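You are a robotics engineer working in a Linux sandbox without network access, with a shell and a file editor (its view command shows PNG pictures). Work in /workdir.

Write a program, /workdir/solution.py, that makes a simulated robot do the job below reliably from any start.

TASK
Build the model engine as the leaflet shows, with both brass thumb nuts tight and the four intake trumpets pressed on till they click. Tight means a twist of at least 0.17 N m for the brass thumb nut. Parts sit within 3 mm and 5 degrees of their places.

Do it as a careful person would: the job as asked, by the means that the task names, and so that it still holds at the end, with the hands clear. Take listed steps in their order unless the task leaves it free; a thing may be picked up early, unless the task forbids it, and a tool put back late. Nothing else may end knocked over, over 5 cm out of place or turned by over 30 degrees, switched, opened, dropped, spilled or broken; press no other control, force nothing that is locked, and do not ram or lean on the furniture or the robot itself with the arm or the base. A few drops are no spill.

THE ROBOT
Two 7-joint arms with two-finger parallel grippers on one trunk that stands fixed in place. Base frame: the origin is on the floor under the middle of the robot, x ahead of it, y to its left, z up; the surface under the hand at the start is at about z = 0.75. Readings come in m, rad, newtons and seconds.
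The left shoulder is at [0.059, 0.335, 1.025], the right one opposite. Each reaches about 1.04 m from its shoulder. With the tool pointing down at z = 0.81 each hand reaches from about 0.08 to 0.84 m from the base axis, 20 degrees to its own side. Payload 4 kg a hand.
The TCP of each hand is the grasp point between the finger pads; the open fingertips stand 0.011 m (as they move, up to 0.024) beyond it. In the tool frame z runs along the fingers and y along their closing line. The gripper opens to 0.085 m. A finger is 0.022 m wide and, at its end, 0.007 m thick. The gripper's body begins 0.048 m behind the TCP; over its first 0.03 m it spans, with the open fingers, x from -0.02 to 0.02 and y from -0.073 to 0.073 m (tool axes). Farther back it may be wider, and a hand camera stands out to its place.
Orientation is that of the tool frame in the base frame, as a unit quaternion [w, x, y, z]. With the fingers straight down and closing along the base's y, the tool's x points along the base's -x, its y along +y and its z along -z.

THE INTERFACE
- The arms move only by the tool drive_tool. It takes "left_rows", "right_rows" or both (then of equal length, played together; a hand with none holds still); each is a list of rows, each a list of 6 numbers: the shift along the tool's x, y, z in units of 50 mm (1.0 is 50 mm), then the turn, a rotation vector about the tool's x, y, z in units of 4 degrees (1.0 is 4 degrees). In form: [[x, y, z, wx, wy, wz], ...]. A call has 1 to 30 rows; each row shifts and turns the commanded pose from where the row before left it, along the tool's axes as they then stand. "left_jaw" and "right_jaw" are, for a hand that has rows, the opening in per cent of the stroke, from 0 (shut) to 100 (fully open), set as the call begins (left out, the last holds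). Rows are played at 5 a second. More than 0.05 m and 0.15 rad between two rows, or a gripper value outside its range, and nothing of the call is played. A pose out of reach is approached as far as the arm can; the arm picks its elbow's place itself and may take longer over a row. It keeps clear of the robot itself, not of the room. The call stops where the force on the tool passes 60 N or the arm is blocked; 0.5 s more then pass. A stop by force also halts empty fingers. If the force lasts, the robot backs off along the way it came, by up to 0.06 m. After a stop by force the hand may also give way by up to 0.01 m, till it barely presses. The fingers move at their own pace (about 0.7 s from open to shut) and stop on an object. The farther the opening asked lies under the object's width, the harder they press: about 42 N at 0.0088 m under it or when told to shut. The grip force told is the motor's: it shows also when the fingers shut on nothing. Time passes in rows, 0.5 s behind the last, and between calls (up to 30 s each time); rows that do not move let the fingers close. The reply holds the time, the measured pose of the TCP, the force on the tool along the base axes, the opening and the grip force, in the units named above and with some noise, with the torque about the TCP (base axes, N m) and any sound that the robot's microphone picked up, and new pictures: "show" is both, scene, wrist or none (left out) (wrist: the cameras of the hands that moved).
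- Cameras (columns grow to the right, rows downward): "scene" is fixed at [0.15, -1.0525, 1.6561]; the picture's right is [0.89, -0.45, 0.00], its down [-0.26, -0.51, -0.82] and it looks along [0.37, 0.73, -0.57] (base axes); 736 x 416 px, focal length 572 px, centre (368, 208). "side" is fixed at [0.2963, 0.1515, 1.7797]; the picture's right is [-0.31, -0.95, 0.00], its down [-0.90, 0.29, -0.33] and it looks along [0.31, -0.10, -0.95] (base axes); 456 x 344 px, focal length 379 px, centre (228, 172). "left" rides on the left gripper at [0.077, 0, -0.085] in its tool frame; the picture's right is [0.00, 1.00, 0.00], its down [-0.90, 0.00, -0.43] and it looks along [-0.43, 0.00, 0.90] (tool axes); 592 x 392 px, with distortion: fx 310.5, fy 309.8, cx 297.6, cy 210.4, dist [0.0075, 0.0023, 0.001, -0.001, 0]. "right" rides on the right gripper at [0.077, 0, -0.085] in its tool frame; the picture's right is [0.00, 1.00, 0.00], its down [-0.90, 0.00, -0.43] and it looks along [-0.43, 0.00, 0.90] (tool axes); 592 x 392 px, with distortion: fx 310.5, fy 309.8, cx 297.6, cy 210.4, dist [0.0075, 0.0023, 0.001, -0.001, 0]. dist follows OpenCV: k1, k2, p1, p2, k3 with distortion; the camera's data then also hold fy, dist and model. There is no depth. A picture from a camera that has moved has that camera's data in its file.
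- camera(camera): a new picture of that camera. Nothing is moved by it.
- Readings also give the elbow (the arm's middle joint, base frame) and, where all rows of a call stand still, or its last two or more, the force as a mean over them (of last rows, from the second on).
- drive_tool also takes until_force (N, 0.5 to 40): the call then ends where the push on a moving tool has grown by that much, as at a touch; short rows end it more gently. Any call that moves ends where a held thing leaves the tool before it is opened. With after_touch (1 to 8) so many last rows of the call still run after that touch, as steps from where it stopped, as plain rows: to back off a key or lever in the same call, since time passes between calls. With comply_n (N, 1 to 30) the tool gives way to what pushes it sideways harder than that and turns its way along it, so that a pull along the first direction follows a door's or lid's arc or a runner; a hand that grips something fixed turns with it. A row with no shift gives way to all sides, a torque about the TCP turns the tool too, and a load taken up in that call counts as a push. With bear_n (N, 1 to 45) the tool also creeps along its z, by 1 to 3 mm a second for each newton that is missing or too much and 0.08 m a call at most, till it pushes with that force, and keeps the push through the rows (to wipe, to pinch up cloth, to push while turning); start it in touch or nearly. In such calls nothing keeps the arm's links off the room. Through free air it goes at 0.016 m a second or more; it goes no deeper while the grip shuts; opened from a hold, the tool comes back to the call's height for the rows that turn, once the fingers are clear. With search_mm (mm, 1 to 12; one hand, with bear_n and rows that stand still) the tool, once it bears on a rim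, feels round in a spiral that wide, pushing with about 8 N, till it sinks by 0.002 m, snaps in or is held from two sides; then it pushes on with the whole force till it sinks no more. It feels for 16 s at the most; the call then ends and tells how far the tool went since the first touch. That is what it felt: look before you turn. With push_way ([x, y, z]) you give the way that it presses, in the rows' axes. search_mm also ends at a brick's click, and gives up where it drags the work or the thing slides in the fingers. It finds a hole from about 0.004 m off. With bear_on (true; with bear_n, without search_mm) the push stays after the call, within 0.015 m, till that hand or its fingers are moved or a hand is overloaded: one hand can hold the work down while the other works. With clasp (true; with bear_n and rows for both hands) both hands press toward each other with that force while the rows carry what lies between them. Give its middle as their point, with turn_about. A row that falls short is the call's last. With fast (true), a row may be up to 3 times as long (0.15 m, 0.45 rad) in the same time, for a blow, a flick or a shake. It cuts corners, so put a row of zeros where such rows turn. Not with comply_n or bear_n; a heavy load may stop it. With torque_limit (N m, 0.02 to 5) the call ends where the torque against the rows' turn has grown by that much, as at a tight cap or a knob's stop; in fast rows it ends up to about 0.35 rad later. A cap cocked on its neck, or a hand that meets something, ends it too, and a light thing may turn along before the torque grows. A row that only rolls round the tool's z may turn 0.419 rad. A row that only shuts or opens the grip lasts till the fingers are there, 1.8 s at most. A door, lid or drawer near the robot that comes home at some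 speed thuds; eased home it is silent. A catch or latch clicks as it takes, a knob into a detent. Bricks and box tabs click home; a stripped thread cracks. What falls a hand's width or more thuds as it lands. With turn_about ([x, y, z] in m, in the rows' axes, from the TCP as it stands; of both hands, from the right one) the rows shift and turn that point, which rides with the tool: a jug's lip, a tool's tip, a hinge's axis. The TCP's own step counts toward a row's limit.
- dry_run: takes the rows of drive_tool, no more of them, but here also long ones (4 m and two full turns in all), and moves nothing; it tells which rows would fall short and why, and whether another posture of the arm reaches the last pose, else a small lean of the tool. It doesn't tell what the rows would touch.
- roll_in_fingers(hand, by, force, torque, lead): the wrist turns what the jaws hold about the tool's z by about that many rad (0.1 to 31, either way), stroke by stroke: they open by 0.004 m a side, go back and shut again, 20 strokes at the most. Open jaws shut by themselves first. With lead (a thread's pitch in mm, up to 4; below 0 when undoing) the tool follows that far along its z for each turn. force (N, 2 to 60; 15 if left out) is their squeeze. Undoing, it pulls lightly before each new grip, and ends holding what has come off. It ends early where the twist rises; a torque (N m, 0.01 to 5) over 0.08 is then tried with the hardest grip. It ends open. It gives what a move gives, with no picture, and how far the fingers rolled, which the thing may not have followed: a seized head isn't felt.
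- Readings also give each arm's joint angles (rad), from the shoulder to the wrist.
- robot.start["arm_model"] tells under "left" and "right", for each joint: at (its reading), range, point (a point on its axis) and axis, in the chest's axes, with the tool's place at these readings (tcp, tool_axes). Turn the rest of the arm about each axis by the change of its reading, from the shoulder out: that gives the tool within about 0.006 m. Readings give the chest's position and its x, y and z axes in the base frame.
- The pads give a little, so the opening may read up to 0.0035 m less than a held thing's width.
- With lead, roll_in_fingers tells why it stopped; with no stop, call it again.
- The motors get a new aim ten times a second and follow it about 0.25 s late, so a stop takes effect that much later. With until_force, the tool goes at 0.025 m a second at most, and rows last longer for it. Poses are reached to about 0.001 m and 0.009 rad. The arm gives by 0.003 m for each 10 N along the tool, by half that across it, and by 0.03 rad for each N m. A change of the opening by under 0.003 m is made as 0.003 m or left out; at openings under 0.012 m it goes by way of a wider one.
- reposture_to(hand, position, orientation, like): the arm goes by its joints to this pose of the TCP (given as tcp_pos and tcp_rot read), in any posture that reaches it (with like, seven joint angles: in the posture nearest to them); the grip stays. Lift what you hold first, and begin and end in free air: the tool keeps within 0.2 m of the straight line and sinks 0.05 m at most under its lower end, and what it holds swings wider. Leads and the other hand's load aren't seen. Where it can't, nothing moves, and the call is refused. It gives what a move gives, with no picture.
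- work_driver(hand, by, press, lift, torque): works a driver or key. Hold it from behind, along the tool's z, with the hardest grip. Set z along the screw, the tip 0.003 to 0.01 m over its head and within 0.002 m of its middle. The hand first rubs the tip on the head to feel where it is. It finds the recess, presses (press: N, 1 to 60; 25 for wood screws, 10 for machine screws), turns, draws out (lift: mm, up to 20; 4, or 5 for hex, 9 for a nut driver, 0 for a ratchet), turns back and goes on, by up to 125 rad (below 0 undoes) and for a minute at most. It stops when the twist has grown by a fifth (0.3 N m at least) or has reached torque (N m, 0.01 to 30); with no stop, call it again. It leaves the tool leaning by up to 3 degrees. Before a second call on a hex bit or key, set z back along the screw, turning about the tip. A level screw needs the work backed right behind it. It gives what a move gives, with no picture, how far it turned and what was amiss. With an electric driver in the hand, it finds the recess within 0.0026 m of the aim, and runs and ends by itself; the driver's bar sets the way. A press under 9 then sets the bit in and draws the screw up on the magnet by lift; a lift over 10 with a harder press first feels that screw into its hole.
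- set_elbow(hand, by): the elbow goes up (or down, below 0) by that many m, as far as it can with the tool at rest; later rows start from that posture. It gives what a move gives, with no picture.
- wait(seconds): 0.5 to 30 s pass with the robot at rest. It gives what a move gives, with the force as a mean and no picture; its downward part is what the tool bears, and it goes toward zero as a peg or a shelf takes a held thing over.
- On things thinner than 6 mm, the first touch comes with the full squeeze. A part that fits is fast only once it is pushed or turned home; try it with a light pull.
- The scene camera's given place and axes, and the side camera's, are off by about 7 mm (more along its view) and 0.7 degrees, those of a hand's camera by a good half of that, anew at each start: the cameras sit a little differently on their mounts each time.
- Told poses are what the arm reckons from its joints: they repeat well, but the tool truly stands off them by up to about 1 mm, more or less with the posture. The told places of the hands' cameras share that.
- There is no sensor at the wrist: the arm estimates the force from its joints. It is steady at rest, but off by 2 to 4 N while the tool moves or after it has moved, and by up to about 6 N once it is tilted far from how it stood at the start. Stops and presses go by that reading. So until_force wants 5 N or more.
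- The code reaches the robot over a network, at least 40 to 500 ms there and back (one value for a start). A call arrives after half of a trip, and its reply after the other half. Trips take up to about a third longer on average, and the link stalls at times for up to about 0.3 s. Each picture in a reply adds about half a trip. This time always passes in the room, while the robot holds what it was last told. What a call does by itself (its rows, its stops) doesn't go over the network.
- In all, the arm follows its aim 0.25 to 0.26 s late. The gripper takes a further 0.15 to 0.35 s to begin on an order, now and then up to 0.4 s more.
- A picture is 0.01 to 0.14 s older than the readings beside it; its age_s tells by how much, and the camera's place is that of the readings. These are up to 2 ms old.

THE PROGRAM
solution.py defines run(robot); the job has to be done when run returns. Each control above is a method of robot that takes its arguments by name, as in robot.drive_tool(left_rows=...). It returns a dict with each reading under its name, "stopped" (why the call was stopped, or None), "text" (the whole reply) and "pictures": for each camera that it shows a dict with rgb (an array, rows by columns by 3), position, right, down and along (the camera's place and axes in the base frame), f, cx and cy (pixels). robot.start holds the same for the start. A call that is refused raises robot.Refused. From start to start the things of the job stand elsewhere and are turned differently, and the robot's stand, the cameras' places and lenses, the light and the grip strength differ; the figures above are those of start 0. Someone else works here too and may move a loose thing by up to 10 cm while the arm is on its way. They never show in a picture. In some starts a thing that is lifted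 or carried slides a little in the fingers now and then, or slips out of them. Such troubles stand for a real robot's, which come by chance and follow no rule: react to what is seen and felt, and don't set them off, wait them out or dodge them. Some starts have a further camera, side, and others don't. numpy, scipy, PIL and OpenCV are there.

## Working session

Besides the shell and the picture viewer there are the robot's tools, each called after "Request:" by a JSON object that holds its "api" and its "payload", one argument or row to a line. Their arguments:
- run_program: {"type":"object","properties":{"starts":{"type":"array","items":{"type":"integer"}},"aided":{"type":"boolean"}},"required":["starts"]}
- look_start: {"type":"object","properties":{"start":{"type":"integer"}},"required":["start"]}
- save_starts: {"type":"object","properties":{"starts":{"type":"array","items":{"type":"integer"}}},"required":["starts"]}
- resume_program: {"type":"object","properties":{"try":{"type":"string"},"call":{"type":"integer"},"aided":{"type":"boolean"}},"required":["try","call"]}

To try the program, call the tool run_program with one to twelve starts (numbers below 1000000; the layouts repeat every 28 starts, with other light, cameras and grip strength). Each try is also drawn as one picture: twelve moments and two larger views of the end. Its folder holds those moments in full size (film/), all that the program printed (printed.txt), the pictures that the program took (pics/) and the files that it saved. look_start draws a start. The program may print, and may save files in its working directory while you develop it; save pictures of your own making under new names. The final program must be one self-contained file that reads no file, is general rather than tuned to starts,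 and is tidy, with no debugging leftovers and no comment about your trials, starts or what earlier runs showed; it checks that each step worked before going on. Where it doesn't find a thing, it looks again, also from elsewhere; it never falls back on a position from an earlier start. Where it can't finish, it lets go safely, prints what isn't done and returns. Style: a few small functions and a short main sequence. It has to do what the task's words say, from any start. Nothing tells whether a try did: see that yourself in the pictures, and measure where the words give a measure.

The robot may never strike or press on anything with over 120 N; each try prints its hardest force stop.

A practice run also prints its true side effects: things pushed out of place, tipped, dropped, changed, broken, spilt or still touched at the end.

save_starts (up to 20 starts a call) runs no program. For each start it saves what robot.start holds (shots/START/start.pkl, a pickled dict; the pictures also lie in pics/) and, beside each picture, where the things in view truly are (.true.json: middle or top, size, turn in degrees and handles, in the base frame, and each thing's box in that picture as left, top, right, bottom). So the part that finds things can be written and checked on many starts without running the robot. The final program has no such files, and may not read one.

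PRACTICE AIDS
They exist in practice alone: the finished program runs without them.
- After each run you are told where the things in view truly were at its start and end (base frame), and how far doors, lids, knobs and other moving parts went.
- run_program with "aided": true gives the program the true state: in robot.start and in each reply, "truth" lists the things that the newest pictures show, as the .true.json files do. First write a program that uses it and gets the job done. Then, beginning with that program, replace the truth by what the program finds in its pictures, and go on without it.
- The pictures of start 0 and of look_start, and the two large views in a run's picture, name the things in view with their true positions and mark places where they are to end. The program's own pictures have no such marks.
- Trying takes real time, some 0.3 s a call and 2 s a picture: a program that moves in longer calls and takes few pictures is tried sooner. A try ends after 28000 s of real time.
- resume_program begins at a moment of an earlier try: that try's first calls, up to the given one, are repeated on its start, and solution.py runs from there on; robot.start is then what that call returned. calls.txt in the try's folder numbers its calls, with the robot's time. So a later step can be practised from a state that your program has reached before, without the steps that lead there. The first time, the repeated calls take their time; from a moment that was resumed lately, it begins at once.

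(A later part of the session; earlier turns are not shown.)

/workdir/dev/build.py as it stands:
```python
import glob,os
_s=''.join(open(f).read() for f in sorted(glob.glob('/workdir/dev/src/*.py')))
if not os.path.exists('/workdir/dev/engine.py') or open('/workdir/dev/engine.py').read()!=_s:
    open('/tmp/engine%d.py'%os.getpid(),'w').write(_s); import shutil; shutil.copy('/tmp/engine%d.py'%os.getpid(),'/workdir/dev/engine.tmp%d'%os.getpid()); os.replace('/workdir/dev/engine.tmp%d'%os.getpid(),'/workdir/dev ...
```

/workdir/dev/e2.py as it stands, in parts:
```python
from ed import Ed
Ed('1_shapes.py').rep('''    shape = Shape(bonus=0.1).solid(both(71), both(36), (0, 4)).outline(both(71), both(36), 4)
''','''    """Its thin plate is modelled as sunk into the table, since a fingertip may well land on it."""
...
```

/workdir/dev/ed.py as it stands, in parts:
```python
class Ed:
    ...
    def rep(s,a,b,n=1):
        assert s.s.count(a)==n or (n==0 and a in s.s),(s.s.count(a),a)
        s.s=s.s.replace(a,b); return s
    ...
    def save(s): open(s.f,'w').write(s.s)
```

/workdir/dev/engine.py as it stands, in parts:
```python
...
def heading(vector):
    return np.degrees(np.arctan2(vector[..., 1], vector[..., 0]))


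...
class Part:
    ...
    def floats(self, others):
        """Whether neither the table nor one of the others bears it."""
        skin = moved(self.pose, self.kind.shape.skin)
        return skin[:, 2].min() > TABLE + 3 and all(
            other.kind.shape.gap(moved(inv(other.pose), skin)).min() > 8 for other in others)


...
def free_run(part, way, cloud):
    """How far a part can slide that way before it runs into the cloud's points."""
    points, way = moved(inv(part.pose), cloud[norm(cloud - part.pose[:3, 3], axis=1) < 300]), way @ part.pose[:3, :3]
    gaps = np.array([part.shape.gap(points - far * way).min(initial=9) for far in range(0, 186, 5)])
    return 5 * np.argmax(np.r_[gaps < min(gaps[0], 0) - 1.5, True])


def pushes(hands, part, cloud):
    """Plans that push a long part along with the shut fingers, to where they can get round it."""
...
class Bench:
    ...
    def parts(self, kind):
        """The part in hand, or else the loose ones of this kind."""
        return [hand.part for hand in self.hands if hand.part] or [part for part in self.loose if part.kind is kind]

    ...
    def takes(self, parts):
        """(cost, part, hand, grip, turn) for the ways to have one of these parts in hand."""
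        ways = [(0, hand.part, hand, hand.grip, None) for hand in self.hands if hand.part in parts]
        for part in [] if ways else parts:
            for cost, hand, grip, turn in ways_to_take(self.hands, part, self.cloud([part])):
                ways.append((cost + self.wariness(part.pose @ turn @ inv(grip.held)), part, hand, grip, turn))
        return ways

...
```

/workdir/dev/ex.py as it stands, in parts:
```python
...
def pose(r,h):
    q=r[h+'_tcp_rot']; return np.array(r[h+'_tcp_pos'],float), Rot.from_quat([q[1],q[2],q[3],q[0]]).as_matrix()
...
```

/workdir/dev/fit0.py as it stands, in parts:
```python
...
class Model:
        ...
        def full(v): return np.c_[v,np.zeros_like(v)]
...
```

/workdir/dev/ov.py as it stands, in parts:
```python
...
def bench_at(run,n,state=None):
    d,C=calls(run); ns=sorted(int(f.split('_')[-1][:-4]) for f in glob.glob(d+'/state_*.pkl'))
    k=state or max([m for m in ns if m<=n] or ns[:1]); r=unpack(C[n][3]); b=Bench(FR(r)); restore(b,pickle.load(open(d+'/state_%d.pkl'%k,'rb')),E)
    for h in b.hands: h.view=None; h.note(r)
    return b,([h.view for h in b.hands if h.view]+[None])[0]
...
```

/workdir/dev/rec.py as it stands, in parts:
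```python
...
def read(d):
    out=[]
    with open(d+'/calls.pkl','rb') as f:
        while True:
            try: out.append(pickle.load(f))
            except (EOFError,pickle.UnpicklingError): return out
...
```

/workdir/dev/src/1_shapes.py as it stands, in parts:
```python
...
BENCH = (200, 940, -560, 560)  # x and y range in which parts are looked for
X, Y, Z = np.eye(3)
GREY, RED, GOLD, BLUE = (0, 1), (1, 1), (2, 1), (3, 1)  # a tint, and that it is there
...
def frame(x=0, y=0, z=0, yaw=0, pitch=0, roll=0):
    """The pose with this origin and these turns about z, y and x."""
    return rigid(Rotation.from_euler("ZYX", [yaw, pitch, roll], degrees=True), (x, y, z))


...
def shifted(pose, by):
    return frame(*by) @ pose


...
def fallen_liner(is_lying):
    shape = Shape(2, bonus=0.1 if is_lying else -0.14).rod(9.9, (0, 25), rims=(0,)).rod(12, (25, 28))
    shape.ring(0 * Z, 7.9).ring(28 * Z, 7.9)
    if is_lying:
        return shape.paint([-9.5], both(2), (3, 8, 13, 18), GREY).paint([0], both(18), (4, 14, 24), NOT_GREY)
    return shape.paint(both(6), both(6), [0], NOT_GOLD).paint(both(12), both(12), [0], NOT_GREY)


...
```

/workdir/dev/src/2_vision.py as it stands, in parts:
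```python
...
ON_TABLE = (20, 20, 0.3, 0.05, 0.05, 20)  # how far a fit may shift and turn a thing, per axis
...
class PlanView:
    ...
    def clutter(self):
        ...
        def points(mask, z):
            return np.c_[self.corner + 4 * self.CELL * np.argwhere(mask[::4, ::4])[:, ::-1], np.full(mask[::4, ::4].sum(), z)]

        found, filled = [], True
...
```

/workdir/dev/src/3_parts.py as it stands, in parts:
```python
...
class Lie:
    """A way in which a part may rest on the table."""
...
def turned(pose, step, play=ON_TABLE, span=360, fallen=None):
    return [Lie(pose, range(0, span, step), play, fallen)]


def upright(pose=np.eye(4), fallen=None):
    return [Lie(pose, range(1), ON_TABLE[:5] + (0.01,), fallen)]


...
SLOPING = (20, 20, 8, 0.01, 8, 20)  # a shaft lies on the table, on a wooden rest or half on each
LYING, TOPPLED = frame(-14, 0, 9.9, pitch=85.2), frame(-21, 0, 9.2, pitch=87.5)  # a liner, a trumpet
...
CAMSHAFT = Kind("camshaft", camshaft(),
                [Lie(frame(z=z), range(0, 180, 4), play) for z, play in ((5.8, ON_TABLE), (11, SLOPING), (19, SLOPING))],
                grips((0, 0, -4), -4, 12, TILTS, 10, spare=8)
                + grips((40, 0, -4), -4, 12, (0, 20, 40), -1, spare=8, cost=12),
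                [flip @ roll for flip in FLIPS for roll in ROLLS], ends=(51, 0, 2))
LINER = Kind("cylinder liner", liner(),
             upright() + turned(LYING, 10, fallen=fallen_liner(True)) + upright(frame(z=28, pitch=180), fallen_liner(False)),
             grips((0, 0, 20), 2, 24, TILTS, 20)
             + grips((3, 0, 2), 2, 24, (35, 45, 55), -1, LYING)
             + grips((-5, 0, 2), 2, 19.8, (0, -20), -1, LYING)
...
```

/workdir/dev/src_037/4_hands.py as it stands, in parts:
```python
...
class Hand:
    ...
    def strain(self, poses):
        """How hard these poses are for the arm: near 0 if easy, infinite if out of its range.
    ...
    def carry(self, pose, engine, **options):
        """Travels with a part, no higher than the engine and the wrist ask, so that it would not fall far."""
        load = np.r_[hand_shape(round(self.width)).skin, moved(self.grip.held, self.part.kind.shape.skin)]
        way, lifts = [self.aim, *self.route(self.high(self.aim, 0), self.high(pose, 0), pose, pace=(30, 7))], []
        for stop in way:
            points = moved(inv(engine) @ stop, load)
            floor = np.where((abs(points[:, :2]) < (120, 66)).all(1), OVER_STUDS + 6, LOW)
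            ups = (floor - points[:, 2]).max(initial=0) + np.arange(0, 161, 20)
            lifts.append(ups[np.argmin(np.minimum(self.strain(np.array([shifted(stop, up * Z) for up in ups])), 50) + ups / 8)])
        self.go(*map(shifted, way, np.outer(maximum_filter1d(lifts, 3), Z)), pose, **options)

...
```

```bash
cd /workdir/dev; cat src/6_shop.py
```

```text
# ---------------------------------------------------------------- the bench

SURVEY = ((430, 360, 0, 85), (430, 100, 0, 17), (560, 100, 0, 85),  # the left hand's x, y, tilt and opening
          (680, 100, 12, 47), (680, 360, 12, 85), (560, 360, 0, 17))
SWEEPS = (((0, 0), 0), ((-70, 110), 30), ((-70, -110), 30), ((-140, 0), 0))  # its offsets and turns
FOUND = 0.22  # the least match at which a part counts as seen


@dataclass
class Perch:
    """A part that is put on the engine but not yet known to be home."""
    hand: Hand
    part: Part
    tool: np.ndarray        # where the hand lets go of it, in the crankcase's frame
    is_fast: bool
    off: np.ndarray = None  # the step from its seat to where it last showed


class Bench:
    """The two hands, and what is known of the engine and of the parts on the table."""

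    def __init__(self, robot):
        self.robot = robot
        self.hands = [Hand(robot, "left"), Hand(robot, "right")]
        self.todo = list(STEPS)
        self.built = Kind("engine", crankcase(), turned(frame(), 3))  # as far as it stands
        self.engine, self.loose, self.clutter = None, [], np.zeros((0, 3))
        self.is_known = False                # whether these still hold
        self.first = None                    # the first views that showed every part, and the things in them
        self.perch, self.botched = None, []  # the last are the tool's poses at picks that failed

    def sweep(self, offset=(0, 0), yaw=0):
        """Pictures of the whole bench, taken with both hands side by side."""
        views = []
        for x, y, tilt, opening in SURVEY:
            routes = [hand.route(frame(x + offset[0], y + offset[1] - 230 * (1 + hand.side), CRUISE - 5, pitch=-tilt)
                                 @ frame(yaw=-yaw * hand.side) @ DOWN) for hand in self.hands]
            count = max(map(len, routes)) + 1
            for first in range(0, count, 30):
                order = {"show": "wrist"} if first + 30 >= count else {}
                for hand, route in zip(self.hands, routes):
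                    poses = (route + route[-1:] * count)[first:min(count, first + 30)]
                    order |= hand.order(poses, None if hand.part else opening)
                reply = self.robot.drive_tool(**order)
                for hand in self.hands:
                    hand.note(reply)
            for hand in self.hands:
                hand.aim = hand.pose
                if hand.part:
                    hand.view.blockers.append((hand.part.kind.shape, hand.view.tool @ hand.grip.held))
                views.append(hand.view)
        return views

    def calibrate(self, views):
        own = [[view for view in views if view.hand is hand] for hand in self.hands]
        for hand, its in zip(self.hands, own):
            hand.wood = np.median([view.hue()[::4, ::4] for view in its], axis=(0, 1, 2))
            find_mount(hand, its)
        case = candidates({self.built: 1}, PlanView(views, BENCH))[0][1]
        for some in (*own, views):
            pose = fit(self.built.shape, case.pose, some)
            calibrate(some, self.built.shape, frame(*pose[:2, 3], TABLE, heading(pose[:3, 0])))

    def doubt(self, part, found):
        """What speaks against a find: a camshaft in mid-air, or a look-alike that the first views showed there."""
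        doubt = 0.15 * (part.kind is CAMSHAFT and part.floats(found))
        if self.first and all(apart(part.pose, pose) > 25 for _, pose in self.first[1]):
            doubt += np.clip(match(part.shape, part.pose, *self.first), 0, 1 if part.lie.fallen else 0.2)
        return doubt

    def on_engine(self, views):
        """(match, part) for the places on the engine to which the part that is due may have fallen."""
        step, (x, y, z), engine = self.todo[0], self.engine.pose[:3, 3], [(self.built.shape, self.engine.pose)]
        for level in (PLINTH, step.level):
            plan = PlanView(views, (x - 170, x + 170, y - 170, y + 170), engine, z + level)
            for score, part in candidates({step.kind: 2}, plan, fallen=step.kind):
                if not part.floats([self.engine]) and apart(part.pose, self.seat(step)) > 10:
                    yield max(score, likeness(part.shape, part.pose, views, engine) - 0.2), part

    def locate(self, views):
        """Finds the engine and the loose parts in the views, the large ones first."""
        wanted = Counter([self.built, REST] + [step.kind for step in self.todo])
        wanted -= Counter(hand.part.kind for hand in self.hands if hand.part)
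        found, shapes, fallen = [], [], self.first and self.todo[0].kind
        for kinds in ((self.built, BLOCK, COVER), (HEAD,), (CRANKSHAFT,), (REST,), (CAMSHAFT, TRUMPET, LINER, NUT)):
            plan = PlanView(views, BENCH, list(shapes))
            rated = candidates({kind: wanted[kind] for kind in kinds if wanted[kind]}, plan, self.loose, fallen)
            rated += self.on_engine(views) if fallen in kinds and wanted[fallen] else []
            rated = [(score - self.doubt(part, found), part) for score, part in rated if score > FOUND]
            for score, part in sorted(rated, key=lambda entry: -entry[0] - (entry[1].kind is self.built)):
                if wanted[part.kind] and score > FOUND and part.is_clear_of(found):
                    found.append(part)
                    shapes.append((part.kind.shape, part.pose))
                    wanted[part.kind] -= 1
        if not self.first and set(+wanted) <= {REST}:
            self.first = list(views), shapes
        self.is_known = not wanted[self.built]
        self.engine = next((part for part in found if part.kind is self.built), self.engine)
        self.loose = [part for part in found if part.kind is not self.built]
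        self.clutter = PlanView(views, BENCH, shapes).clutter()

    def survey(self, sweeps=1):
        """Looks over the bench so many times, and more often while the next step lacks something."""
        views = []
        for count, (offset, yaw) in enumerate(SWEEPS, 1):
            for hand in self.hands:
                hand.withdraw()
            views += self.sweep(offset, yaw)
            if self.hands[0].mount is MOUNT:
                self.calibrate(views)
            if count >= sweeps:
                self.locate(views)
                if self.is_known and (self.perch or self.parts(self.todo[0].kind)):
                    return
        raise Trouble(f"the {(self.todo[0].kind if self.is_known else self.built).name} is nowhere in sight")

    def parts(self, kind):
        """The part in hand, or else the loose ones of this kind."""
        return [hand.part for hand in self.hands if hand.part] or [part for part in self.loose if part.kind is kind]

    def has_all(self, kind):
        return len(self.parts(kind)) >= sum(step.kind is kind for step in self.todo)

    def things(self, but=()):
        return [(part.kind.shape, part.pose) for part in [self.engine, *self.loose] if part not in but]

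    def cloud(self, but=()):
        return np.vstack([self.clutter] + [moved(pose, shape.skin) for shape, pose in self.things(but)])

    def takes(self, parts):
        """(cost, part, hand, grip, turn) for the ways to have one of these parts in hand."""
        ways = [(0, hand.part, hand, hand.grip, None) for hand in self.hands if hand.part in parts]
        for part in [] if ways else parts:
            for cost, hand, grip, turn in ways_to_take(self.hands, part, self.cloud([part])):
                ways.append((cost + self.wariness(part.pose @ turn @ inv(grip.held)), part, hand, grip, turn))
        return ways

    def wariness(self, pick):
        """A cost for each pick that has failed at this place, and more if it was much like this one."""
        return sum(10 + max(0, 12 - norm(as_step(inv(botched) @ pick)) / 2)
                   for botched in self.botched if apart(botched, pick) < 40)

    def ways_out(self, part, least):
        """Plans, cheapest first, that push a part out of a spot where taking it costs at least so much."""
        if least < CRAMPED or not (part.kind.ends and part.lie.yaws) or part.floats([self.engine]):
            return []
        found = [replace(plan, cost=plan.cost + self.wariness(plan.pick))
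                 for plan in pushes(self.hands, part, self.cloud([part]))]
        return sorted((plan for plan in found if plan.cost < least + 10), key=lambda plan: plan.cost)

    def snag(self, part):
        """The shafts' rest, if the part is a crankshaft that lies askew with a post of it between its webs."""
        for rest in self.loose:
            if rest.kind is REST and part.kind is CRANKSHAFT:
                off = moved(inv(part.pose) @ rest.pose, REST.shape.skin)
                if ((abs(off[:, 0]) < 53) & (norm(off[:, 1:], axis=1) < 13)).any():
                    return rest

    def seat(self, step):
        return self.engine.pose @ frame(*step.seat)

    def seating(self, step):
        """The step's seat as a target."""
        seats, cloud = frame(*step.seat) @ step.kind.twins, self.cloud(self.parts(step.kind))

        @lru_cache(None)
        def put(hand, grip):
            tools = self.engine.pose @ shifted(seats, short_of_seat(step, grip, seats[0]) * Z) @ inv(grip.held)
            return effort(hand, tools, grip.width + 6, cloud) if grip.final else (np.inf, 0)

        return Target(self.engine.pose @ seats, put)

    def stagings(self, kind, lie, onward):
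        """The best few targets at which to put a part down so, for its way to one of the onward targets."""
        cloud, rated = self.cloud(), []
        for part in (Part(kind, lie, place) for place in clear_places(kind, lie, cloud)):
            if kind is self.todo[0].kind or not self.hemmed_in(part):
                rated += transfers(self.takes([part]), onward)[:1]

        def target(plan):
            goals = plan.part.pose @ kind.twins
            return Target(goals, lru_cache(None)(lambda hand, grip: effort(
                hand, goals @ inv(grip.held), grip.opening, cloud, plan.cost + REGRIP)), lie)

        return [target(plan) for plan in sorted(rated, key=lambda plan: plan.cost)[:8]]

    def hemmed_in(self, part):
        """Whether the engine, as it grows, will stand in the way of the hand that takes this part."""
        if part.kind is REST or apart(part.pose, self.engine.pose) > 170:
            return False
        grown, cloud, then = self.built.shape, self.cloud([part]), part
        for step in takewhile(lambda step: step.kind is not part.kind, self.todo):
            grown = grown.joined(step.kind.shape, step.seat)
        if part.kind is CAMSHAFT and part.pose[2, 3] < TABLE + 17:  # off its rest, it may yet roll nearer
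            x, y = part.pose[:2, 3] + (self.engine.pose - part.pose)[:2, 3] * 20 / apart(part.pose, self.engine.pose)
            then = replace(part, pose=frame(x, y, TABLE, heading(part.pose[:3, 0])) @ part.kind.lies[0].pose)
        later = easiest(ways_to_take(self.hands, then, np.r_[cloud, moved(self.engine.pose, grown.skin)]))
        return later > easiest(ways_to_take(self.hands, part, cloud)) + 8

    def plans(self, parts):
        """Plans, cheapest first, that bring one of these parts of a kind nearer to its seat."""
        step = next(step for step in self.todo if step.kind is parts[0].kind)
        takes, targets, is_due = self.takes(parts), [self.seating(step)], step is self.todo[0]
        for count, lie in enumerate(step.kind.lies[:step.kind.stages]):
            if not is_due or all(plan.cost > (REGRIP + 6) * count + 18 for plan in transfers(takes, targets)):
                targets += self.stagings(step.kind, lie, targets)
        if not is_due:
            return transfers(takes, targets[1:])
        return self.ways_out(parts[0], easiest(takes)) + transfers(takes, targets)

    def other(self, hand):
        return self.hands[hand is self.hands[0]]

    def choose(self, step):
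        """The cheapest plan that the arm can follow; the other hand is parked for it.
        Parts that the engine would hem in are moved away before it grows."""
        groups = [self.parts(step.kind)]
        if step.kind is BLOCK and not any(hand.part for hand in self.hands):
            groups[:0] = [[part] for part in self.loose if self.hemmed_in(part)]
        for plan in (plan for parts in groups if parts for plan in self.plans(parts)[:20]):
            hand = plan.hand
            self.other(hand).park()
            fetch = [] if hand.part else [hand.high(plan.pick), backed(plan.pick, 55), plan.pick, hand.high(plan.pick)]
            if hand.can_follow(hand.high(hand.pose), *fetch, hand.high(plan.place), plan.place):
                return plan
        raise Trouble(f"the {step.kind.name} is out of reach")

    def spot(self, part, view):
        """Finds a part on the table anew in a close view, and returns how much that changed its pose."""
        before, others = part.pose, self.things([part])
        (x, y), reach = before[:2, 3], 25 + abs(part.shape.skin).max()
        plan = PlanView([view], (x - reach, x + reach, y - reach, y + reach), others)
        as_before = shifted(before, (-x, -y, -TABLE)), range(-12, 13, 2) if len(part.lie.yaws) > 1 else [0]
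        guesses = [(0.1, part.lie, pose) for pose in [before] + plan.search(part.shape, *as_before, 3)]
        for lie in (lie for lie in part.kind.lies if part.lie.fallen or not lie.fallen):
            guesses += [(0, lie, pose) for pose in plan.search(lie.fallen or part.kind.shape, lie.pose, lie.yaws, 2)]
        found = []
        for lead, lie, guess in guesses:
            shape = lie.fallen or part.kind.shape
            pose = fit(shape, guess, [view], ON_TABLE, others, np.eye(4), (5, 3, 2, 2))
            score = max(match(shape, pose, [view], others), likeness(shape, pose, [view], others) - 0.2)
            found += [(score + lead, lie, pose)] * bool(score > FOUND + shape.bonus / 2)
        if not found:
            raise Trouble(f"the {part.kind.name} is not where it was")
        _, part.lie, part.pose = max(found, key=lambda entry: entry[0])
        return norm(as_step(inv(before) @ part.pose))

    def tool_at(self, hand, seat, height):
        """The tool's pose with the part in hand over its seat, at this height."""
        return self.engine.pose @ shifted(seat, (height - seat[2, 3]) * Z) @ inv(hand.grip.held)

    def check_held(self, view):
        """Refits the part in hand, which may have slid or swung in the fingers."""
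        hand, shape = view.hand, view.hand.part.kind.shape
        slides = [frame(z=z) for z in (0, 5, 10, -5)]
        slides += [slide for by in both(1) for slide in (frame(6 * by), frame(pitch=8 * by), frame(roll=10 * by))]
        guesses = [view.tool @ slide @ hand.grip.held for slide in slides]
        score, pose = best_fit(shape, guesses, [view], (0.7, 0.5, 2, 1, 2, 0.5), axes=view.tool)
        if score > 0.22:
            hand.grip = replace(hand.grip, held=inv(view.tool) @ pose)
        view.blockers.append((shape, view.tool @ hand.grip.held))

    def check_engine(self, views, others=()):
        pose = fit(self.built.shape, self.engine.pose, views, (5, 5, 0.7, 0.1, 0.1, 2), others)
        if likeness(self.built.shape, pose, views, others) < 0.15:
            raise Trouble("the engine is not where it was")
        self.engine.pose = pose

    def check(self, views):
        self.check_held(views[-1])
        self.check_engine(views)

    def misfit(self, step):
        """How far off its seat the perched part shows, in tolerances: infinite if it does not show there."""
        shape, view, offsets = step.kind.shape, self.perch.hand.view, [frame(z=z) for z in (0, 5, 10)]
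        if step.kind in (CRANKSHAFT, CAMSHAFT):  # a shaft may ride on the walls or saddles, at one end or both
            offsets += [frame(x, 0, z, pitch=pitch) for x in range(-20, 21, 4) if x
                        for z, pitch in ((10, -7), (7, 5), (6, 0), (16, 0))]
        self.check_engine([view], [(shape, self.seat(step))])
        others = [(self.built.shape, shifted(self.engine.pose, -2 * Z))]
        score, pose = best_fit(shape, self.seat(step) @ offsets, [view], (1, 1, 6, 1, 2, 1), others)
        wrong = view.miscolour(step.face, pose) if step.face else [0]
        self.perch.off = as_step(inv(self.seat(step)) @ pose)
        is_there = score > 0.33 - 0.35 * shape.bonus and sum(wrong) < len(wrong) / 2
        return max(abs(self.perch.off) / (3, 3, 3.5, 9, 5, 5)) if is_there else np.inf

    def count_done(self, step):
        self.built.shape = self.built.shape.joined(step.kind.shape, step.seat)
        self.todo.remove(step)
        self.perch = None
```

```bash
cd /workdir/dev; cat src/7_work.py; cat log.py
```

```text
# ---------------------------------------------------------------- the work

PROUD = {NUT: 6.4, TRUMPET: 2}  # how far above its seat a part rests before it is turned or pressed home
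TIGHT, TIGHT_ENOUGH = 0.27, 0.19  # N m: the twist asked for, and the least at which the fingers may slip


def rock_free(bench, hand, rest):
    """Levels the crankshaft in hand and rocks it as it rises, to shed its rest. Puts both back if they stick."""
    shaft = hand.aim @ hand.grip.held
    yaw, _, roll = Rotation.from_matrix(shaft[:3, :3]).as_euler("ZYX", degrees=True)
    for height in (14, 14, 14, 14, 30, 30, 30, 30):
        swings = [frame(*shaft[:3, 3] + height * Z, yaw, 0, roll + by) for by in (0, 14, -14, 14, -14, 0)]
        hand.go(*swings @ inv(hand.grip.held))
    hand.rise(25, look=True)
    bench.check_held(hand.view)
    hung = hand.view.tool @ hand.grip.held @ ROLLS @ inv(shaft) @ rest.pose
    standing, hanging = (best_fit(REST.shape, poses, [hand.view], (3,) * 6)[0] for poses in ([rest.pose], hung))
    if hanging > standing + 0.15:
        set_down(bench, hand, hand.part.pose, hand.part.lie)
        raise Trouble("the crankshaft is jammed on its rest")


def come_down(bench, hand, tool, kind):
    """Lowers the open fingers round a part. For the thin camshaft they feel for the table; where one of
    them lands on the plate of the shafts' rest, they close in and roll the shaft aside, off the plate's edge."""
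    deeper = 5 * (kind is CAMSHAFT)
    tool = backed(tool, -deeper)
    hand.settle(backed(tool, 55 + deeper), 1.5)
    left = hand.lower(tool[2, 3], way=upward(tool))
    away = -1 if any((inv(tool) @ rest.pose)[1, 3] > 0 for rest in bench.parts(REST)) else 1
    for by in (0, 4, 4, -12, -4):
        if deeper and 1 < left - deeper < 6:
            tool = tool @ frame(y=by * away)
            hand.ease()
            hand.drive([backed(tool, left + 1)], 14)
            left = hand.lower(tool[2, 3], way=upward(tool))
    if left > deeper + 4:
        raise Trouble(f"the hand met something on its way to the {kind.name}")
    hand.ease()
    hand.settle(backed(tool, left * (left > 1.5)), 0.8)


def pinch(hand, part, grip):
    """Shuts the fingers on a part."""
    hand.jaws(grip.width - 12)
    if abs(hand.width - grip.width) > 4:
        hand.jaws(max(hand.width, grip.width) + grip.spare)
        raise Trouble(f"the fingers did not find the {part.kind.name}")
    hand.part, hand.grip = part, grip


def approach(plan):
    """Brings the hand over the plan's part; the last of the way by feel, if there is little room."""
    hand, options = plan.hand, {"opening": plan.grip.opening}
    if plan.is_cramped:
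        hand.travel(hand.high(plan.pick), **options)
        options["until_force"] = 20
    hand.travel(backed(plan.pick, 55), look=True, **options)


def shove(bench, plan):
    """Pushes the plan's part along the table with the shut fingers."""
    hand, way = plan.hand, (plan.goal - plan.part.pose)[:3, 3]
    approach(plan)
    come_down(bench, hand, plan.pick, plan.part.kind)
    hand.drive(hand.line(way + 12 * way / norm(way), 8), until_force=8)
    hand.rise(55)
    raise Trouble(f"the {plan.part.kind.name} had to be pushed out of a tight spot")


def take(bench, plan):
    """Picks the plan's part up, unless it has moved so far that it needs another plan."""
    hand, part = plan.hand, plan.part
    approach(plan)
    if bench.spot(part, hand.view) > 8:
        return
    come_down(bench, hand, plan.pick, part.kind)
    held = inv(hand.pose) @ plan.pick @ plan.grip.held
    held[1, 3] = plan.grip.held[1, 3]
    pinch(hand, part, replace(plan.grip, held=held))
    part.pose = part.pose @ plan.turn
    bench.loose.remove(part)
    if bench.snag(part):
        rock_free(bench, hand, bench.snag(part))
    hand.rise(55)


def take_back(bench, step):
    """Picks the perched part up again from beside its seat."""
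    perch, hand = bench.perch, bench.perch.hand
    tool = bench.engine.pose @ shifted(perch.tool, (*perch.off[:2], max(0, perch.off[2] - 12)))
    hand.go(backed(tool, 45), opening=hand.grip.opening)
    hand.settle(backed(tool, 25), 1)
    hand.lower(tool[2, 3], way=upward(tool))
    pinch(hand, perch.part, replace(hand.grip, held=inv(hand.pose) @ bench.seat(step) @ nudge(perch.off)))
    hand.rise(55)
    bench.perch = None


def let_go(hand, spare=None):
    """Opens the fingers, lifts the hand off and takes a picture of what it leaves."""
    hand.ease()
    hand.part = None
    hand.jaws(hand.grip.width + (spare or hand.grip.spare))
    hand.rise(60, look=True)


def set_down(bench, hand, goal, lie):
    """Puts the part in hand down on the table, by feel."""
    part = hand.part
    hand.carry(shifted(goal, 35 * Z) @ inv(hand.grip.held), bench.engine.pose, look=True)
    bench.check_held(hand.view)
    tool = goal @ inv(hand.grip.held)
    hand.settle(shifted(tool, 25 * Z), 1.5)
    if hand.lower(tool[2, 3] - 2, 6) > 10:
        raise Trouble(f"the {part.kind.name} met something as it was put down")
    part.lie, part.pose = lie, max(goal @ part.kind.twins, key=lambda pose: pose[2, :3] @ lie.pose[2, :3])
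    bench.loose.append(part)
    let_go(hand)


def line_up(bench, hand, step, seat):
    """Brings the part in hand just over its seat, looking at it and at the engine on the way."""
    clear = OVER_STUDS + 6 - step.kind.shape.skin[:, 2].min()
    hover = bench.tool_at(hand, seat, clear)
    hand.carry(min((hover @ frame(y=y) for y in both(step.aside)), key=hand.strain), bench.engine.pose, look=True)
    views = [hand.view]
    bench.check(views)
    hand.settle(bench.tool_at(hand, seat, clear), 1)
    if hand.lower(bench.tool_at(hand, seat, step.entry)[2, 3]) > 2.5:
        set_down(bench, hand, hand.part.pose, hand.part.lie)
        raise Trouble(f"the {step.kind.name} met something on its way down")
    return views


def sink(hand, height, force):
    """Lowers the part in hand for as long as it yields; returns how far above the TCP's height it ends."""
    left = np.inf
    for _ in range(4):
        before, left = left, hand.lower(height, force)
        hand.ease()
        if left < 5 or left > before - 1:
            break
    return left


def feed(bench, hand, step, seat, views):
    """Lowers the part into its seat, or as near to it as the fingers can go."""
    drop = short_of_seat(step, hand.grip, seat)
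    goal, beyond = seat[2, 3] + drop + PROUD.get(step.kind, 0), 0 if drop else 3
    for offset in ((0, 0), *step.nudges):
        hand.drive([hand.aim], look=True)
        bench.check(views + [hand.view])
        hand.settle(bench.tool_at(hand, shifted(seat, (*offset, 0)), step.entry))
        left = sink(hand, bench.tool_at(hand, seat, goal - beyond)[2, 3], step.force) - beyond
        if left < 3:
            return
        hand.drive(hand.line((step.entry - goal - left) * Z, 8), until_force=12)
    hand.grip = replace(hand.grip, final=False)
    raise Trouble(f"the {step.kind.name} does not go into its seat")


def press(bench, perch):
    """Bears down on the perched part with the fingertips, till it clicks or the push is firm."""
    hand, tool = perch.hand, bench.engine.pose @ perch.tool
    hand.go(backed(tool, 45), opening=hand.grip.width - 10)
    hand.settle(backed(tool, 45), 0.8)
    hand.clicked = False
    hand.lower(tool[2, 3], 8, upward(tool))
    for _ in range(10):
        if hand.clicked or hand.push > 36 or hand.pose[2, 3] < tool[2, 3] - 3:
            break
        hand.drive(hand.line(-3.5 * Z, 2))
    perch.is_fast |= hand.clicked or hand.push > 36
    hand.ease()
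    hand.rise(30)
    hand.go(backed(tool, 60), opening=hand.grip.opening, look=True)


def tighten(bench, perch):
    """Runs the perched nut down its thread and tightens it."""
    hand, axis = perch.hand, frame(*(bench.engine.pose @ perch.tool)[:3, 3])
    tool = axis @ frame(yaw=hand.bearing(axis) + hand.side * np.mean(ROLL)) @ DOWN
    hand.go(backed(tool, 55), opening=hand.grip.opening)
    come_down(bench, hand, tool, NUT)
    for _ in range(4):
        hand.note(bench.robot.roll_in_fingers(hand=hand.name, by=20, lead=1.0, torque=TIGHT))
        hand.aim = hand.pose
        if hand.reply["stopped"]:
            break
    why = hand.reply["stopped"] or ""
    twists = [float(twist) for twist in re.findall(r"about ([\d.]+) N m", why)]
    perch.is_fast = "rose to the torque" in why or max(twists, default=0) >= TIGHT_ENOUGH
    let_go(hand)


def look_over(bench, turn):
    """Takes a picture of the perched part, with the hand turned so."""
    hand, tool = bench.perch.hand, bench.engine.pose @ bench.perch.tool
    bench.other(hand).park()
    hand.travel(backed(tool, 60) @ frame(yaw=turn), opening=hand.grip.opening, look=True)


def secure(bench, step):
    """Drives the perched part home. The step is done once it is fast and a picture shows it in its seat."""
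    perch = bench.perch
    for turn in (0, 15, -15):
        if turn:
            look_over(bench, turn)
        misfit = bench.misfit(step)
        is_beside = 1 < misfit < np.inf and norm(perch.off[:2]) > 2.5
        if (is_beside or misfit == np.inf) and bench.has_all(step.kind):
            bench.perch = None
            return
        if is_beside:
            return take_back(bench, step)
        if misfit > 1 or not perch.is_fast:
            (tighten if step.kind is NUT else press)(bench, perch)
            misfit = bench.misfit(step)
        if misfit <= 1 and perch.is_fast:
            return bench.count_done(step)
    raise Trouble(f"the {step.kind.name} is not home in its seat")


def advance(bench, step):
    """Brings a part one move nearer to its seat."""
    plan = bench.choose(step)
    hand, seat = plan.hand, inv(bench.engine.pose) @ plan.goal
    if not hand.part:
        bench.botched.append(plan.pick)
        (take if plan.grip.width else shove)(bench, plan)
        bench.botched.pop()
    if not hand.part:
        return
    if plan.lie:
        return set_down(bench, hand, plan.goal, plan.lie)
    up = short_of_seat(step, plan.grip, seat) + PROUD.get(step.kind, 0)
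    bench.perch = Perch(hand, hand.part, shifted(seat, up * Z) @ inv(plan.grip.held), step.kind not in PROUD)
    hand.clicked = False
    feed(bench, hand, step, seat, line_up(bench, hand, step, seat))
    bench.perch.is_fast |= step.kind is TRUMPET and hand.clicked
    let_go(hand, 7)


def complete(bench, step):
    """Works at a step till it is done, with a fresh look after each trouble; returns whether it is."""
    troubles = 0
    for _ in range(30):
        try:
            if not bench.is_known or not (bench.perch or bench.parts(step.kind)):
                bench.survey(min(1 + troubles // 2, 3))
                if bench.perch:
                    look_over(bench, 0)
            (secure if bench.perch else advance)(bench, step)
        except (Trouble, bench.robot.Refused) as trouble:
            print(f"Trouble: {trouble}")
            bench.is_known, troubles = False, troubles + 1
            if bench.perch and bench.perch.hand.part:
                bench.perch = None
        if step not in bench.todo or troubles > 6:
            break
    return step not in bench.todo


def clear_away(bench):
    """Puts back what a hand still holds, and takes both hands off the work."""
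    for hand in sorted(bench.hands, key=lambda hand: hand.part is not None):
        with suppress(Trouble, bench.robot.Refused):
            hand.withdraw()
            if hand.part:
                set_down(bench, hand, hand.part.pose, hand.part.lie)
            hand.park()


def run(robot):
    bench = Bench(robot)
    for step in STEPS:
        if not complete(bench, step):
            break
    clear_away(bench)
    print("Not done: " + ", ".join(step.kind.name for step in bench.todo) if bench.todo else "The engine is built.")
"""dev logging around the program's functions; use: E=load(); watch(E); E.run(robot)"""
import sys,time,pickle,types,numpy as np,shutil
from rec import *
np.set_printoptions(precision=1,suppress=True,linewidth=220,floatmode='fixed')
def load(f='/workdir/dev/engine.py'):
    E=types.ModuleType('engine'); sys.modules['engine']=E; s=open(f).read(); open('engine_used.py','w').write(s); exec(compile(s,'engine_used.py','exec'),vars(E)); return E
def A(v): return '['+' '.join('%.1f'%x for x in np.ravel(v))+']'
def watch(E,robot,n=0):
    R=Rec(robot,n); G=types.SimpleNamespace(b=None,lik=[],mat=[],R=R)
    LOG=open('log.txt','w')
    def say(*a): print('%4d %4.0f'%(R.n,R.last['t']),*a,flush=True,file=LOG)
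    E.print=lambda *a:say('PRINT',*a)
    def hook(k,kw,r):
        t=r['text']
        if k=='dry_run':
            if 'fall short' in t: say('   dry:',t[t.index('fall short')+11:][:110])
            return
        extra=[l for l in t.split('\n') if not l.startswith(('t:','left_','right_','chest','left joints','right joints','stopped in row','picture'))and l.strip()]
        if extra or (r['stopped'] and 'as much as was asked' not in r['stopped']): say('   TEXT:',str(r['stopped'])[:120],'|',' / '.join(extra)[:260])
    R.hook=hook
    def wrap(o,name,before=None,after=None):
        f=getattr(o,name)
        def g(*a,**k):
            t=time.process_time(); G.lik.clear(); s=before(*a,**k) if before else None
            try: r=f(*a,**k)
            except E.Trouble as e:
                say('   !!',name,e,A(100*np.array(G.lik[-4:])),A(100*np.array(G.mat[-1:]))); raise
            if after: after(s,r,time.process_time()-t,*a,**k)
            return r
        setattr(o,name,g)
    for nm,L in (('likeness',G.lik),('match',G.mat)):
        def mk(f,L):
            def g(*a,**k): r=f(*a,**k); L.append(r); del L[:-8]; return r
            return g
        setattr(E,nm,mk(getattr(E,nm),L))
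    def cp(b,name=''):
        pickle.dump(state(b,E),open('state_%d.pkl'%R.n,'wb'))
    G.cp=cp; G.say=say
    inv,st=np.linalg.inv,E.as_step
    pc=lambda L:'/'.join('%d'%(100*x) for x in L)
    wrap(E.Bench,'locate',after=lambda s,r,t,b,v:(say('LOCATE %.0fs'%t,'engine',b.engine and A(np.r_[b.engine.pose[:2,3],E.heading(b.engine.pose[:3,0])]),dict(E.Counter(p.kind.name[-5:] for p in b.loose))),cp(b)))
    def ch(s,p,t,b,step):
        tilt=lambda T:np.degrees(np.arccos(min(1,-T[2,2])))
        say('PLAN',p.part.kind.name,p.hand.name[0],'cost %.0f'%p.cost,'held' if p.hand.part else 'from %s tilt %.0f'%(A(p.part.pose[:3,3]-(0,0,750)),tilt(p.pick)),'-> '+('PUSH %s'%A((p.goal-p.part.pose)[:2,3]) if not p.grip.width else 'stage%d %s'%(p.part.kind.lies.index(p.lie),A(p.goal[:2,3])) if p.lie else 'seat'),'tilt %.0f'%tilt(p.place),'w%.0f'%p.grip.width,'%.1fs'%t,'J56',A(np.degrees(p.hand.joints[4:6])))
    wrap(E.Bench,'choose',before=lambda b,step:cp(b),after=ch)
    wrap(E.Bench,'spot',before=lambda b,p,v:p.pose,after=lambda s,r,t,b,p,v:say('  spot',pc(G.lik),'m',pc(G.mat[-1:]),A(st(inv(s)@p.pose))))
    wrap(E,'take',after=lambda s,r,t,b,p:p.hand.part and say('  took w %.1f'%p.hand.width))
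    wrap(E.Bench,'check_held',before=lambda b,v:v.hand.grip.held,after=lambda s,r,t,b,v:say('  held',pc(G.lik),A(np.r_[(v.hand.grip.held-s)[:3,3],st(v.hand.grip.held@inv(s))[3:]]),'w %.1f'%v.hand.width))
    wrap(E.Bench,'check_engine',before=lambda b,*a:b.engine.pose,after=lambda s,r,t,b,*a:say('  eng',pc(G.lik),A(st(inv(s)@b.engine.pose)[[0,1,2,5]])))
    def low(s,r,t,h,*a,**k):
        b=G.b; w=A((inv(b.engine.pose)@h.pose@h.grip.held)[:3,3]) if h.part and b.engine else ''
        if h.part or r>1.5: say('  lower left %.1f'%r,w,'F',A(h.reply[h.name+'_wrist_force']),'STOP' if h.reply['stopped'] else '')
    wrap(E.Hand,'lower',after=low)
    bf=E.best_fit
    def bf2(*a,**k): G.bf=bf(*a,**k); return G.bf
    E.best_fit=bf2
    wrap(E.Bench,'misfit',after=lambda s,r,t,b,step:say('  SEATED' if r<=1 else '  NOT SEATED','%.1f'%r,step.kind.name,pc(G.lik[-3:]),A(b.perch.off),'%.2f'%G.bf[0]))
    wrap(E,'take_back',after=lambda s,r,t,b,p:say('  TOOK BACK'))
    wrap(E,'press',after=lambda s,r,t,b,p:say('  pressed',p.is_fast))
    wrap(E,'tighten',after=lambda s,r,t,b,p:say('  tightened',p.is_fast))
    wrap(E,'secure',before=lambda b,*a:cp(b))
    wrap(E,'feed',before=lambda b,*a:cp(b))
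    init=E.Bench.__init__
    def ini(b,robot): init(b,robot); G.b=b
    E.Bench.__init__=ini
    return G
def resumed(E,robot,run,n):
    G=watch(E,robot,n); b=E.Bench(G.R); restore(b,pickle.load(open('/workdir/runs/%s/state_%d.pkl'%(run,n),'rb')),E); return G,b
```

```bash
cd /workdir/dev; cat > t_p3.py <<'EOF'
from ov import *
import ov
for a in sys.argv[1:]:
    run,n=a.split(':'); b,_=bench_at(run,int(n),int(n)); K=b.todo[0].kind; part=b.parts(K)[0]; b.perch=None
    rel=inv(b.engine.pose)@part.pose
    print(a,K.name,rel[:3,3].round(),'yaw %.0f'%heading(rel[:3,0]),'pitch %.0f'%np.degrees(np.arcsin(rel[2,0])),'easiest %.1f'%min(w[0] for w in b.takes([part])),'floats',part.floats([b.engine]))
    cloud=b.cloud([part]); e0=K.ends
    for end in (-1,1): print('  free',end,free_run(part,-end*part.pose[:3,0]*(1,1,0),cloud))
    for z in (9,13,18):
        K.ends=(e0[0],e0[1],z)
        print('  z',z,[('%.0f'%p.cost,(inv(part.pose)@p.goal)[0,3].round()) for p in pushes(b.hands,part,cloud)])
    K.ends=e0
EOF
python t_p3.py 036_start118:53 037_start118:30 039_start116:32 039_start116:49 036_start116:30
```

```text
036_start118:53 crankshaft [18. 61. 14.] yaw 2 pitch 2 easiest 29.5 floats False
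  free -1 45
  free 1 55
  z 9 []
  z 13 []
  z 18 []
037_start118:30 crankshaft [ 3. 41. 25.] yaw -8 pitch 1 easiest 31.8 floats False
  free -1 5
  free 1 5
  z 9 []
  z 13 []
  z 18 []
039_start116:32 crankshaft [-0. 33. 29.] yaw 0 pitch 2 easiest 27.6 floats False
  free -1 190
  free 1 5
  z 9 [('40', np.float64(60.0)), ('35', np.float64(90.0)), ('37', np.float64(120.0)), ('41', np.float64(150.0)), ('53', np.float64(180.0))]
  z 13 [('39', np.float64(60.0)), ('35', np.float64(90.0)), ('37', np.float64(120.0)), ('41', np.float64(150.0)), ('51', np.float64(180.0))]
  z 18 [('39', np.float64(60.0)), ('35', np.float64(90.0)), ('37', np.float64(120.0)), ('41', np.float64(150.0)), ('44', np.float64(180.0))]
039_start116:49 crankshaft [51. 34. 27.] yaw -0 pitch 0 easiest 30.7 floats False
  free -1 190
  free 1 35
  z 9 [('16', np.float64(60.0)), ('39', np.float64(90.0)), ('50', np.float64(120.0)), ('51', np.float64(150.0)), ('52', np.float64(180.0))]
  z 13 [('16', np.float64(60.0)), ('39', np.float64(90.0)), ('46', np.float64(120.0)), ('47', np.float64(150.0)), ('48', np.float64(180.0))]
  z 18 [('17', np.float64(60.0)), ('39', np.float64(90.0)), ('39', np.float64(120.0)), ('40', np.float64(150.0)), ('44', np.float64(180.0))]
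036_start116:30 crankshaft [-7. 65. 13.] yaw 3 pitch 2 easiest 28.4 floats False
  free -1 45
  free 1 115
  z 9 [('36', np.float64(-60.0)), ('40', np.float64(-90.0))]
  z 13 [('37', np.float64(-60.0)), ('40', np.float64(-90.0))]
  z 18 [('37', np.float64(-60.0)), ('40', np.float64(-90.0))]
```

```bash
cd /workdir; ls runs/037_start118 | head -30; cat dev/pics.py; grep -n "PRINT\|!!\|LOCATE\|PLAN\|DROPPED" runs/037_start118/log.txt | head -30
```

```text
calls.pkl
calls.txt
engine_used.py
film
film.png
log.txt
pics
printed.txt
solution.py
state_107.pkl
state_138.pkl
state_168.pkl
state_30.pkl
state_32.pkl
state_54.pkl
state_77.pkl
state_8.pkl
"""pics.py cols run:call ... -> view/a.png"""
from ov import *
T=[]
for a in sys.argv[2:]:
    run,n=a.split(':'); r=unpack(calls(run)[1][int(n)][3])
    for k,p in r['pictures'].items():
        im=p['rgb'].copy(); cv2.putText(im,a[4:]+k[0],(3,16),0,.55,(255,255,0),2); T.append(im)
c=int(sys.argv[1]); T+=[T[0]*0]*(-len(T)%c)
cv2.imwrite('/workdir/view/a.png',np.vstack([np.hstack(T[i:i+c]) for i in range(0,len(T),c)])[...,::-1])
2:   8   16 LOCATE 27s engine [595.3 20.7 -89.9] {'block': 1, 'cover': 1, ' head': 1, 'shaft': 2, ' rest': 1, 'b nut': 2, 'umpet': 4, 'liner': 4}
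3:  10   50 PLAN crankshaft l cost 9 from [724.8 -0.0 24.6] tilt 20 -> seat tilt 0 w24 1.1s J56 [24.6 73.2]
7:  21   69 DROPPED crankshaft row 6/10 over [4.0 22.4 184.3]
8:  22   70 PRINT Trouble: the crankshaft slipped out of the fingers
9:  30   86 LOCATE 29s engine [595.3 20.6 -89.9] {'block': 1, 'cover': 1, ' head': 1, 'shaft': 2, ' rest': 1, 'b nut': 2, 'umpet': 4, 'liner': 4}
17:  33  123 PLAN crankshaft l cost 37 from [636.6 17.3 25.3] tilt 14 -> seat tilt 10 w24 4.4s J56 [14.9 71.4]
20:  37  143    !! take the hand met something on its way to the crankshaft [] [0.0]
21:  37  143 PRINT Trouble: the hand met something on its way to the crankshaft
22:  54  178 LOCATE 46s engine [595.5 20.8 -89.9] {'block': 1, 'cover': 1, ' head': 1, 'shaft': 2, ' rest': 1, 'b nut': 2, 'umpet': 4, 'liner': 4}
25:  56  211 PLAN crankshaft l cost 47 from [635.5 15.6 29.3] tilt 21 -> seat tilt 10 w24 4.2s J56 [24.3 71.1]
28:  60  228    !! take the hand met something on its way to the crankshaft [] [4.4]
29:  60  228 PRINT Trouble: the hand met something on its way to the crankshaft
30:  77  263 LOCATE 48s engine [597.5 21.0 -90.6] {'block': 1, 'cover': 1, ' head': 1, 'shaft': 2, ' rest': 1, 'b nut': 2, 'umpet': 4, 'liner': 4}
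34:  79  296 PLAN crankshaft r cost 60 from [637.9 15.2 29.2] tilt 2 -> seat tilt 0 w24 4.5s J56 [9.1 75.1]
37:  82  309    !! take the hand met something on its way to the crankshaft [] [7.1]
38:  82  309 PRINT Trouble: the hand met something on its way to the crankshaft
39: 107  360 LOCATE 64s engine [597.5 20.9 -90.6] {'block': 1, 'cover': 1, ' head': 1, 'shaft': 2, ' rest': 1, 'b nut': 2, 'umpet': 4, 'liner': 4}
42: 109  393 PLAN crankshaft l cost 70 from [637.8 15.3 29.6] tilt 2 -> seat tilt 0 w24 4.3s J56 [25.9 69.6]
45: 113  407    !! take the hand met something on its way to the crankshaft [] [4.5]
46: 113  407 PRINT Trouble: the hand met something on its way to the crankshaft
47: 138  457 LOCATE 66s engine [597.4 20.9 -90.5] {'block': 1, 'cover': 1, ' head': 1, 'shaft': 2, ' rest': 1, 'b nut': 2, 'umpet': 4, 'liner': 4}
50: 140  490 PLAN crankshaft r cost 81 from [637.6 15.3 29.6] tilt 23 -> seat tilt 10 w24 4.4s J56 [2.1 65.4]
53: 143  504    !! take the hand met something on its way to the crankshaft [] [1.8]
54: 143  504 PRINT Trouble: the hand met something on its way to the crankshaft
55: 168  552 LOCATE 69s engine [597.5 21.0 -90.6] {'block': 1, 'cover': 1, ' head': 1, 'shaft': 2, ' rest': 1, 'b nut': 2, 'umpet': 4, 'liner': 4}
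58: 170  585 PLAN crankshaft r cost 88 from [637.8 15.3 29.5] tilt 34 -> stage0 [380.0 80.0] tilt 28 w24 4.8s J56 [0.3 65.3]
61: 173  599    !! take the hand met something on its way to the crankshaft [] [1.1]
62: 173  599 PRINT Trouble: the hand met something on its way to the crankshaft
```

```bash
cd /workdir/dev; python build.py; awk 'length>120{print FILENAME": "FNR": "length}' src/*.py; python - <<'EOF'
import re,ast
s=open('engine.py').read()
t=ast.parse(s)
names=set()
for n in ast.walk(t):
    if isinstance(n,(ast.FunctionDef,ast.ClassDef)): names.add(n.name)
    if isinstance(n,(ast.Import,ast.ImportFrom)):
        for a in n.names: names.add(a.asname or a.name)
for n in t.body:
    if isinstance(n,ast.Assign):
        for x in ast.walk(n.targets[0]):
            if isinstance(x,ast.Name): names.add(x.id)
for nm in sorted(names):
    if len(re.findall(r'\b%s\b'%re.escape(nm),s))<2: print('unused',nm)
L=sorted(((n.end_lineno-n.lineno+1,n.name) for n in ast.walk(t) if isinstance(n,ast.FunctionDef)),reverse=True); print(L[:12],len(L))
EOF
python - <<'EOF'
for l in (3,6,14,15,17,24): print(l,[s for s in range(119,200) if s%28==l])
EOF
```

```text
src/2_vision.py: 287: 126
src/3_parts.py: 135: 121
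src/3_parts.py: 140: 125
src/4_hands.py: 148: 128
unused Y
[(22, 'calibrate'), (21, 'sweep'), (21, 'search'), (21, 'locate'), (20, 'layer'), (19, 'spot'), (19, 'secure'), (18, 'measure'), (18, 'complete'), (18, 'come_down'), (18, 'clutter'), (18, 'advance')] 171
3 [143, 171, 199]
6 [146, 174]
14 [126, 154, 182]
15 [127, 155, 183]
17 [129, 157, 185]
24 [136, 164, 192]
```

```bash
cd /workdir/dev; cat ed.py; python - <<'EOF'
from ed import *
e=Ed('2_vision.py')
e.rep('''            return np.c_[self.corner + 4 * self.CELL * np.argwhere(mask[::4, ::4])[:, ::-1], np.full(mask[::4, ::4].sum(), z)]
''','''            cells = 4 * np.argwhere(mask[::4, ::4])[:, ::-1]
            return np.c_[self.corner + self.CELL * cells, np.full(len(cells), z)]
'''); e.save()
e=Ed('3_parts.py')
e.rep('''                [Lie(frame(z=z), range(0, 180, 4), play) for z, play in ((5.8, ON_TABLE), (11, SLOPING), (19, SLOPING))],
''','''                [Lie(frame(z=z), range(0, 180, 4), play)
                 for z, play in ((5.8, ON_TABLE), (11, SLOPING), (19, SLOPING))],
''')
e.rep('''             upright() + turned(LYING, 10, fallen=fallen_liner(True)) + upright(frame(z=28, pitch=180), fallen_liner(False)),
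''','''             upright() + turned(LYING, 10, fallen=fallen_liner(True))
             + upright(frame(z=28, pitch=180), fallen_liner(False)),
'''); e.save()
e=Ed('4_hands.py')
e.rep('''            lifts.append(ups[np.argmin(np.minimum(self.strain(np.array([shifted(stop, up * Z) for up in ups])), 50) + ups / 8)])
''','''            strains = self.strain(np.array([shifted(stop, up * Z) for up in ups]))
            lifts.append(ups[np.argmin(np.minimum(strains, 50) + ups / 8)])
'''); e.save()
e=Ed('1_shapes.py')
e.rep('X, Y, Z = np.eye(3)','X, _, Z = np.eye(3)'); e.save()
EOF
python build.py; python -c "import engine"; rm -rf src_041; cp -r src src_041; cp stub.py ../solution.py
```

```text
class Ed:
    def __init__(s,f): s.f=f if '/' in f else '/workdir/dev/src/'+f; s.s=open(s.f).read()
    def rep(s,a,b,n=1):
        assert s.s.count(a)==n or (n==0 and a in s.s),(s.s.count(a),a)
        s.s=s.s.replace(a,b); return s
    def between(s,a,b,new):
        i=s.s.index(a); j=s.s.index(b,i+1) if b else len(s.s)
        s.s=s.s[:i]+new+s.s[j:]; return s
    def save(s): open(s.f,'w').write(s.s)
```

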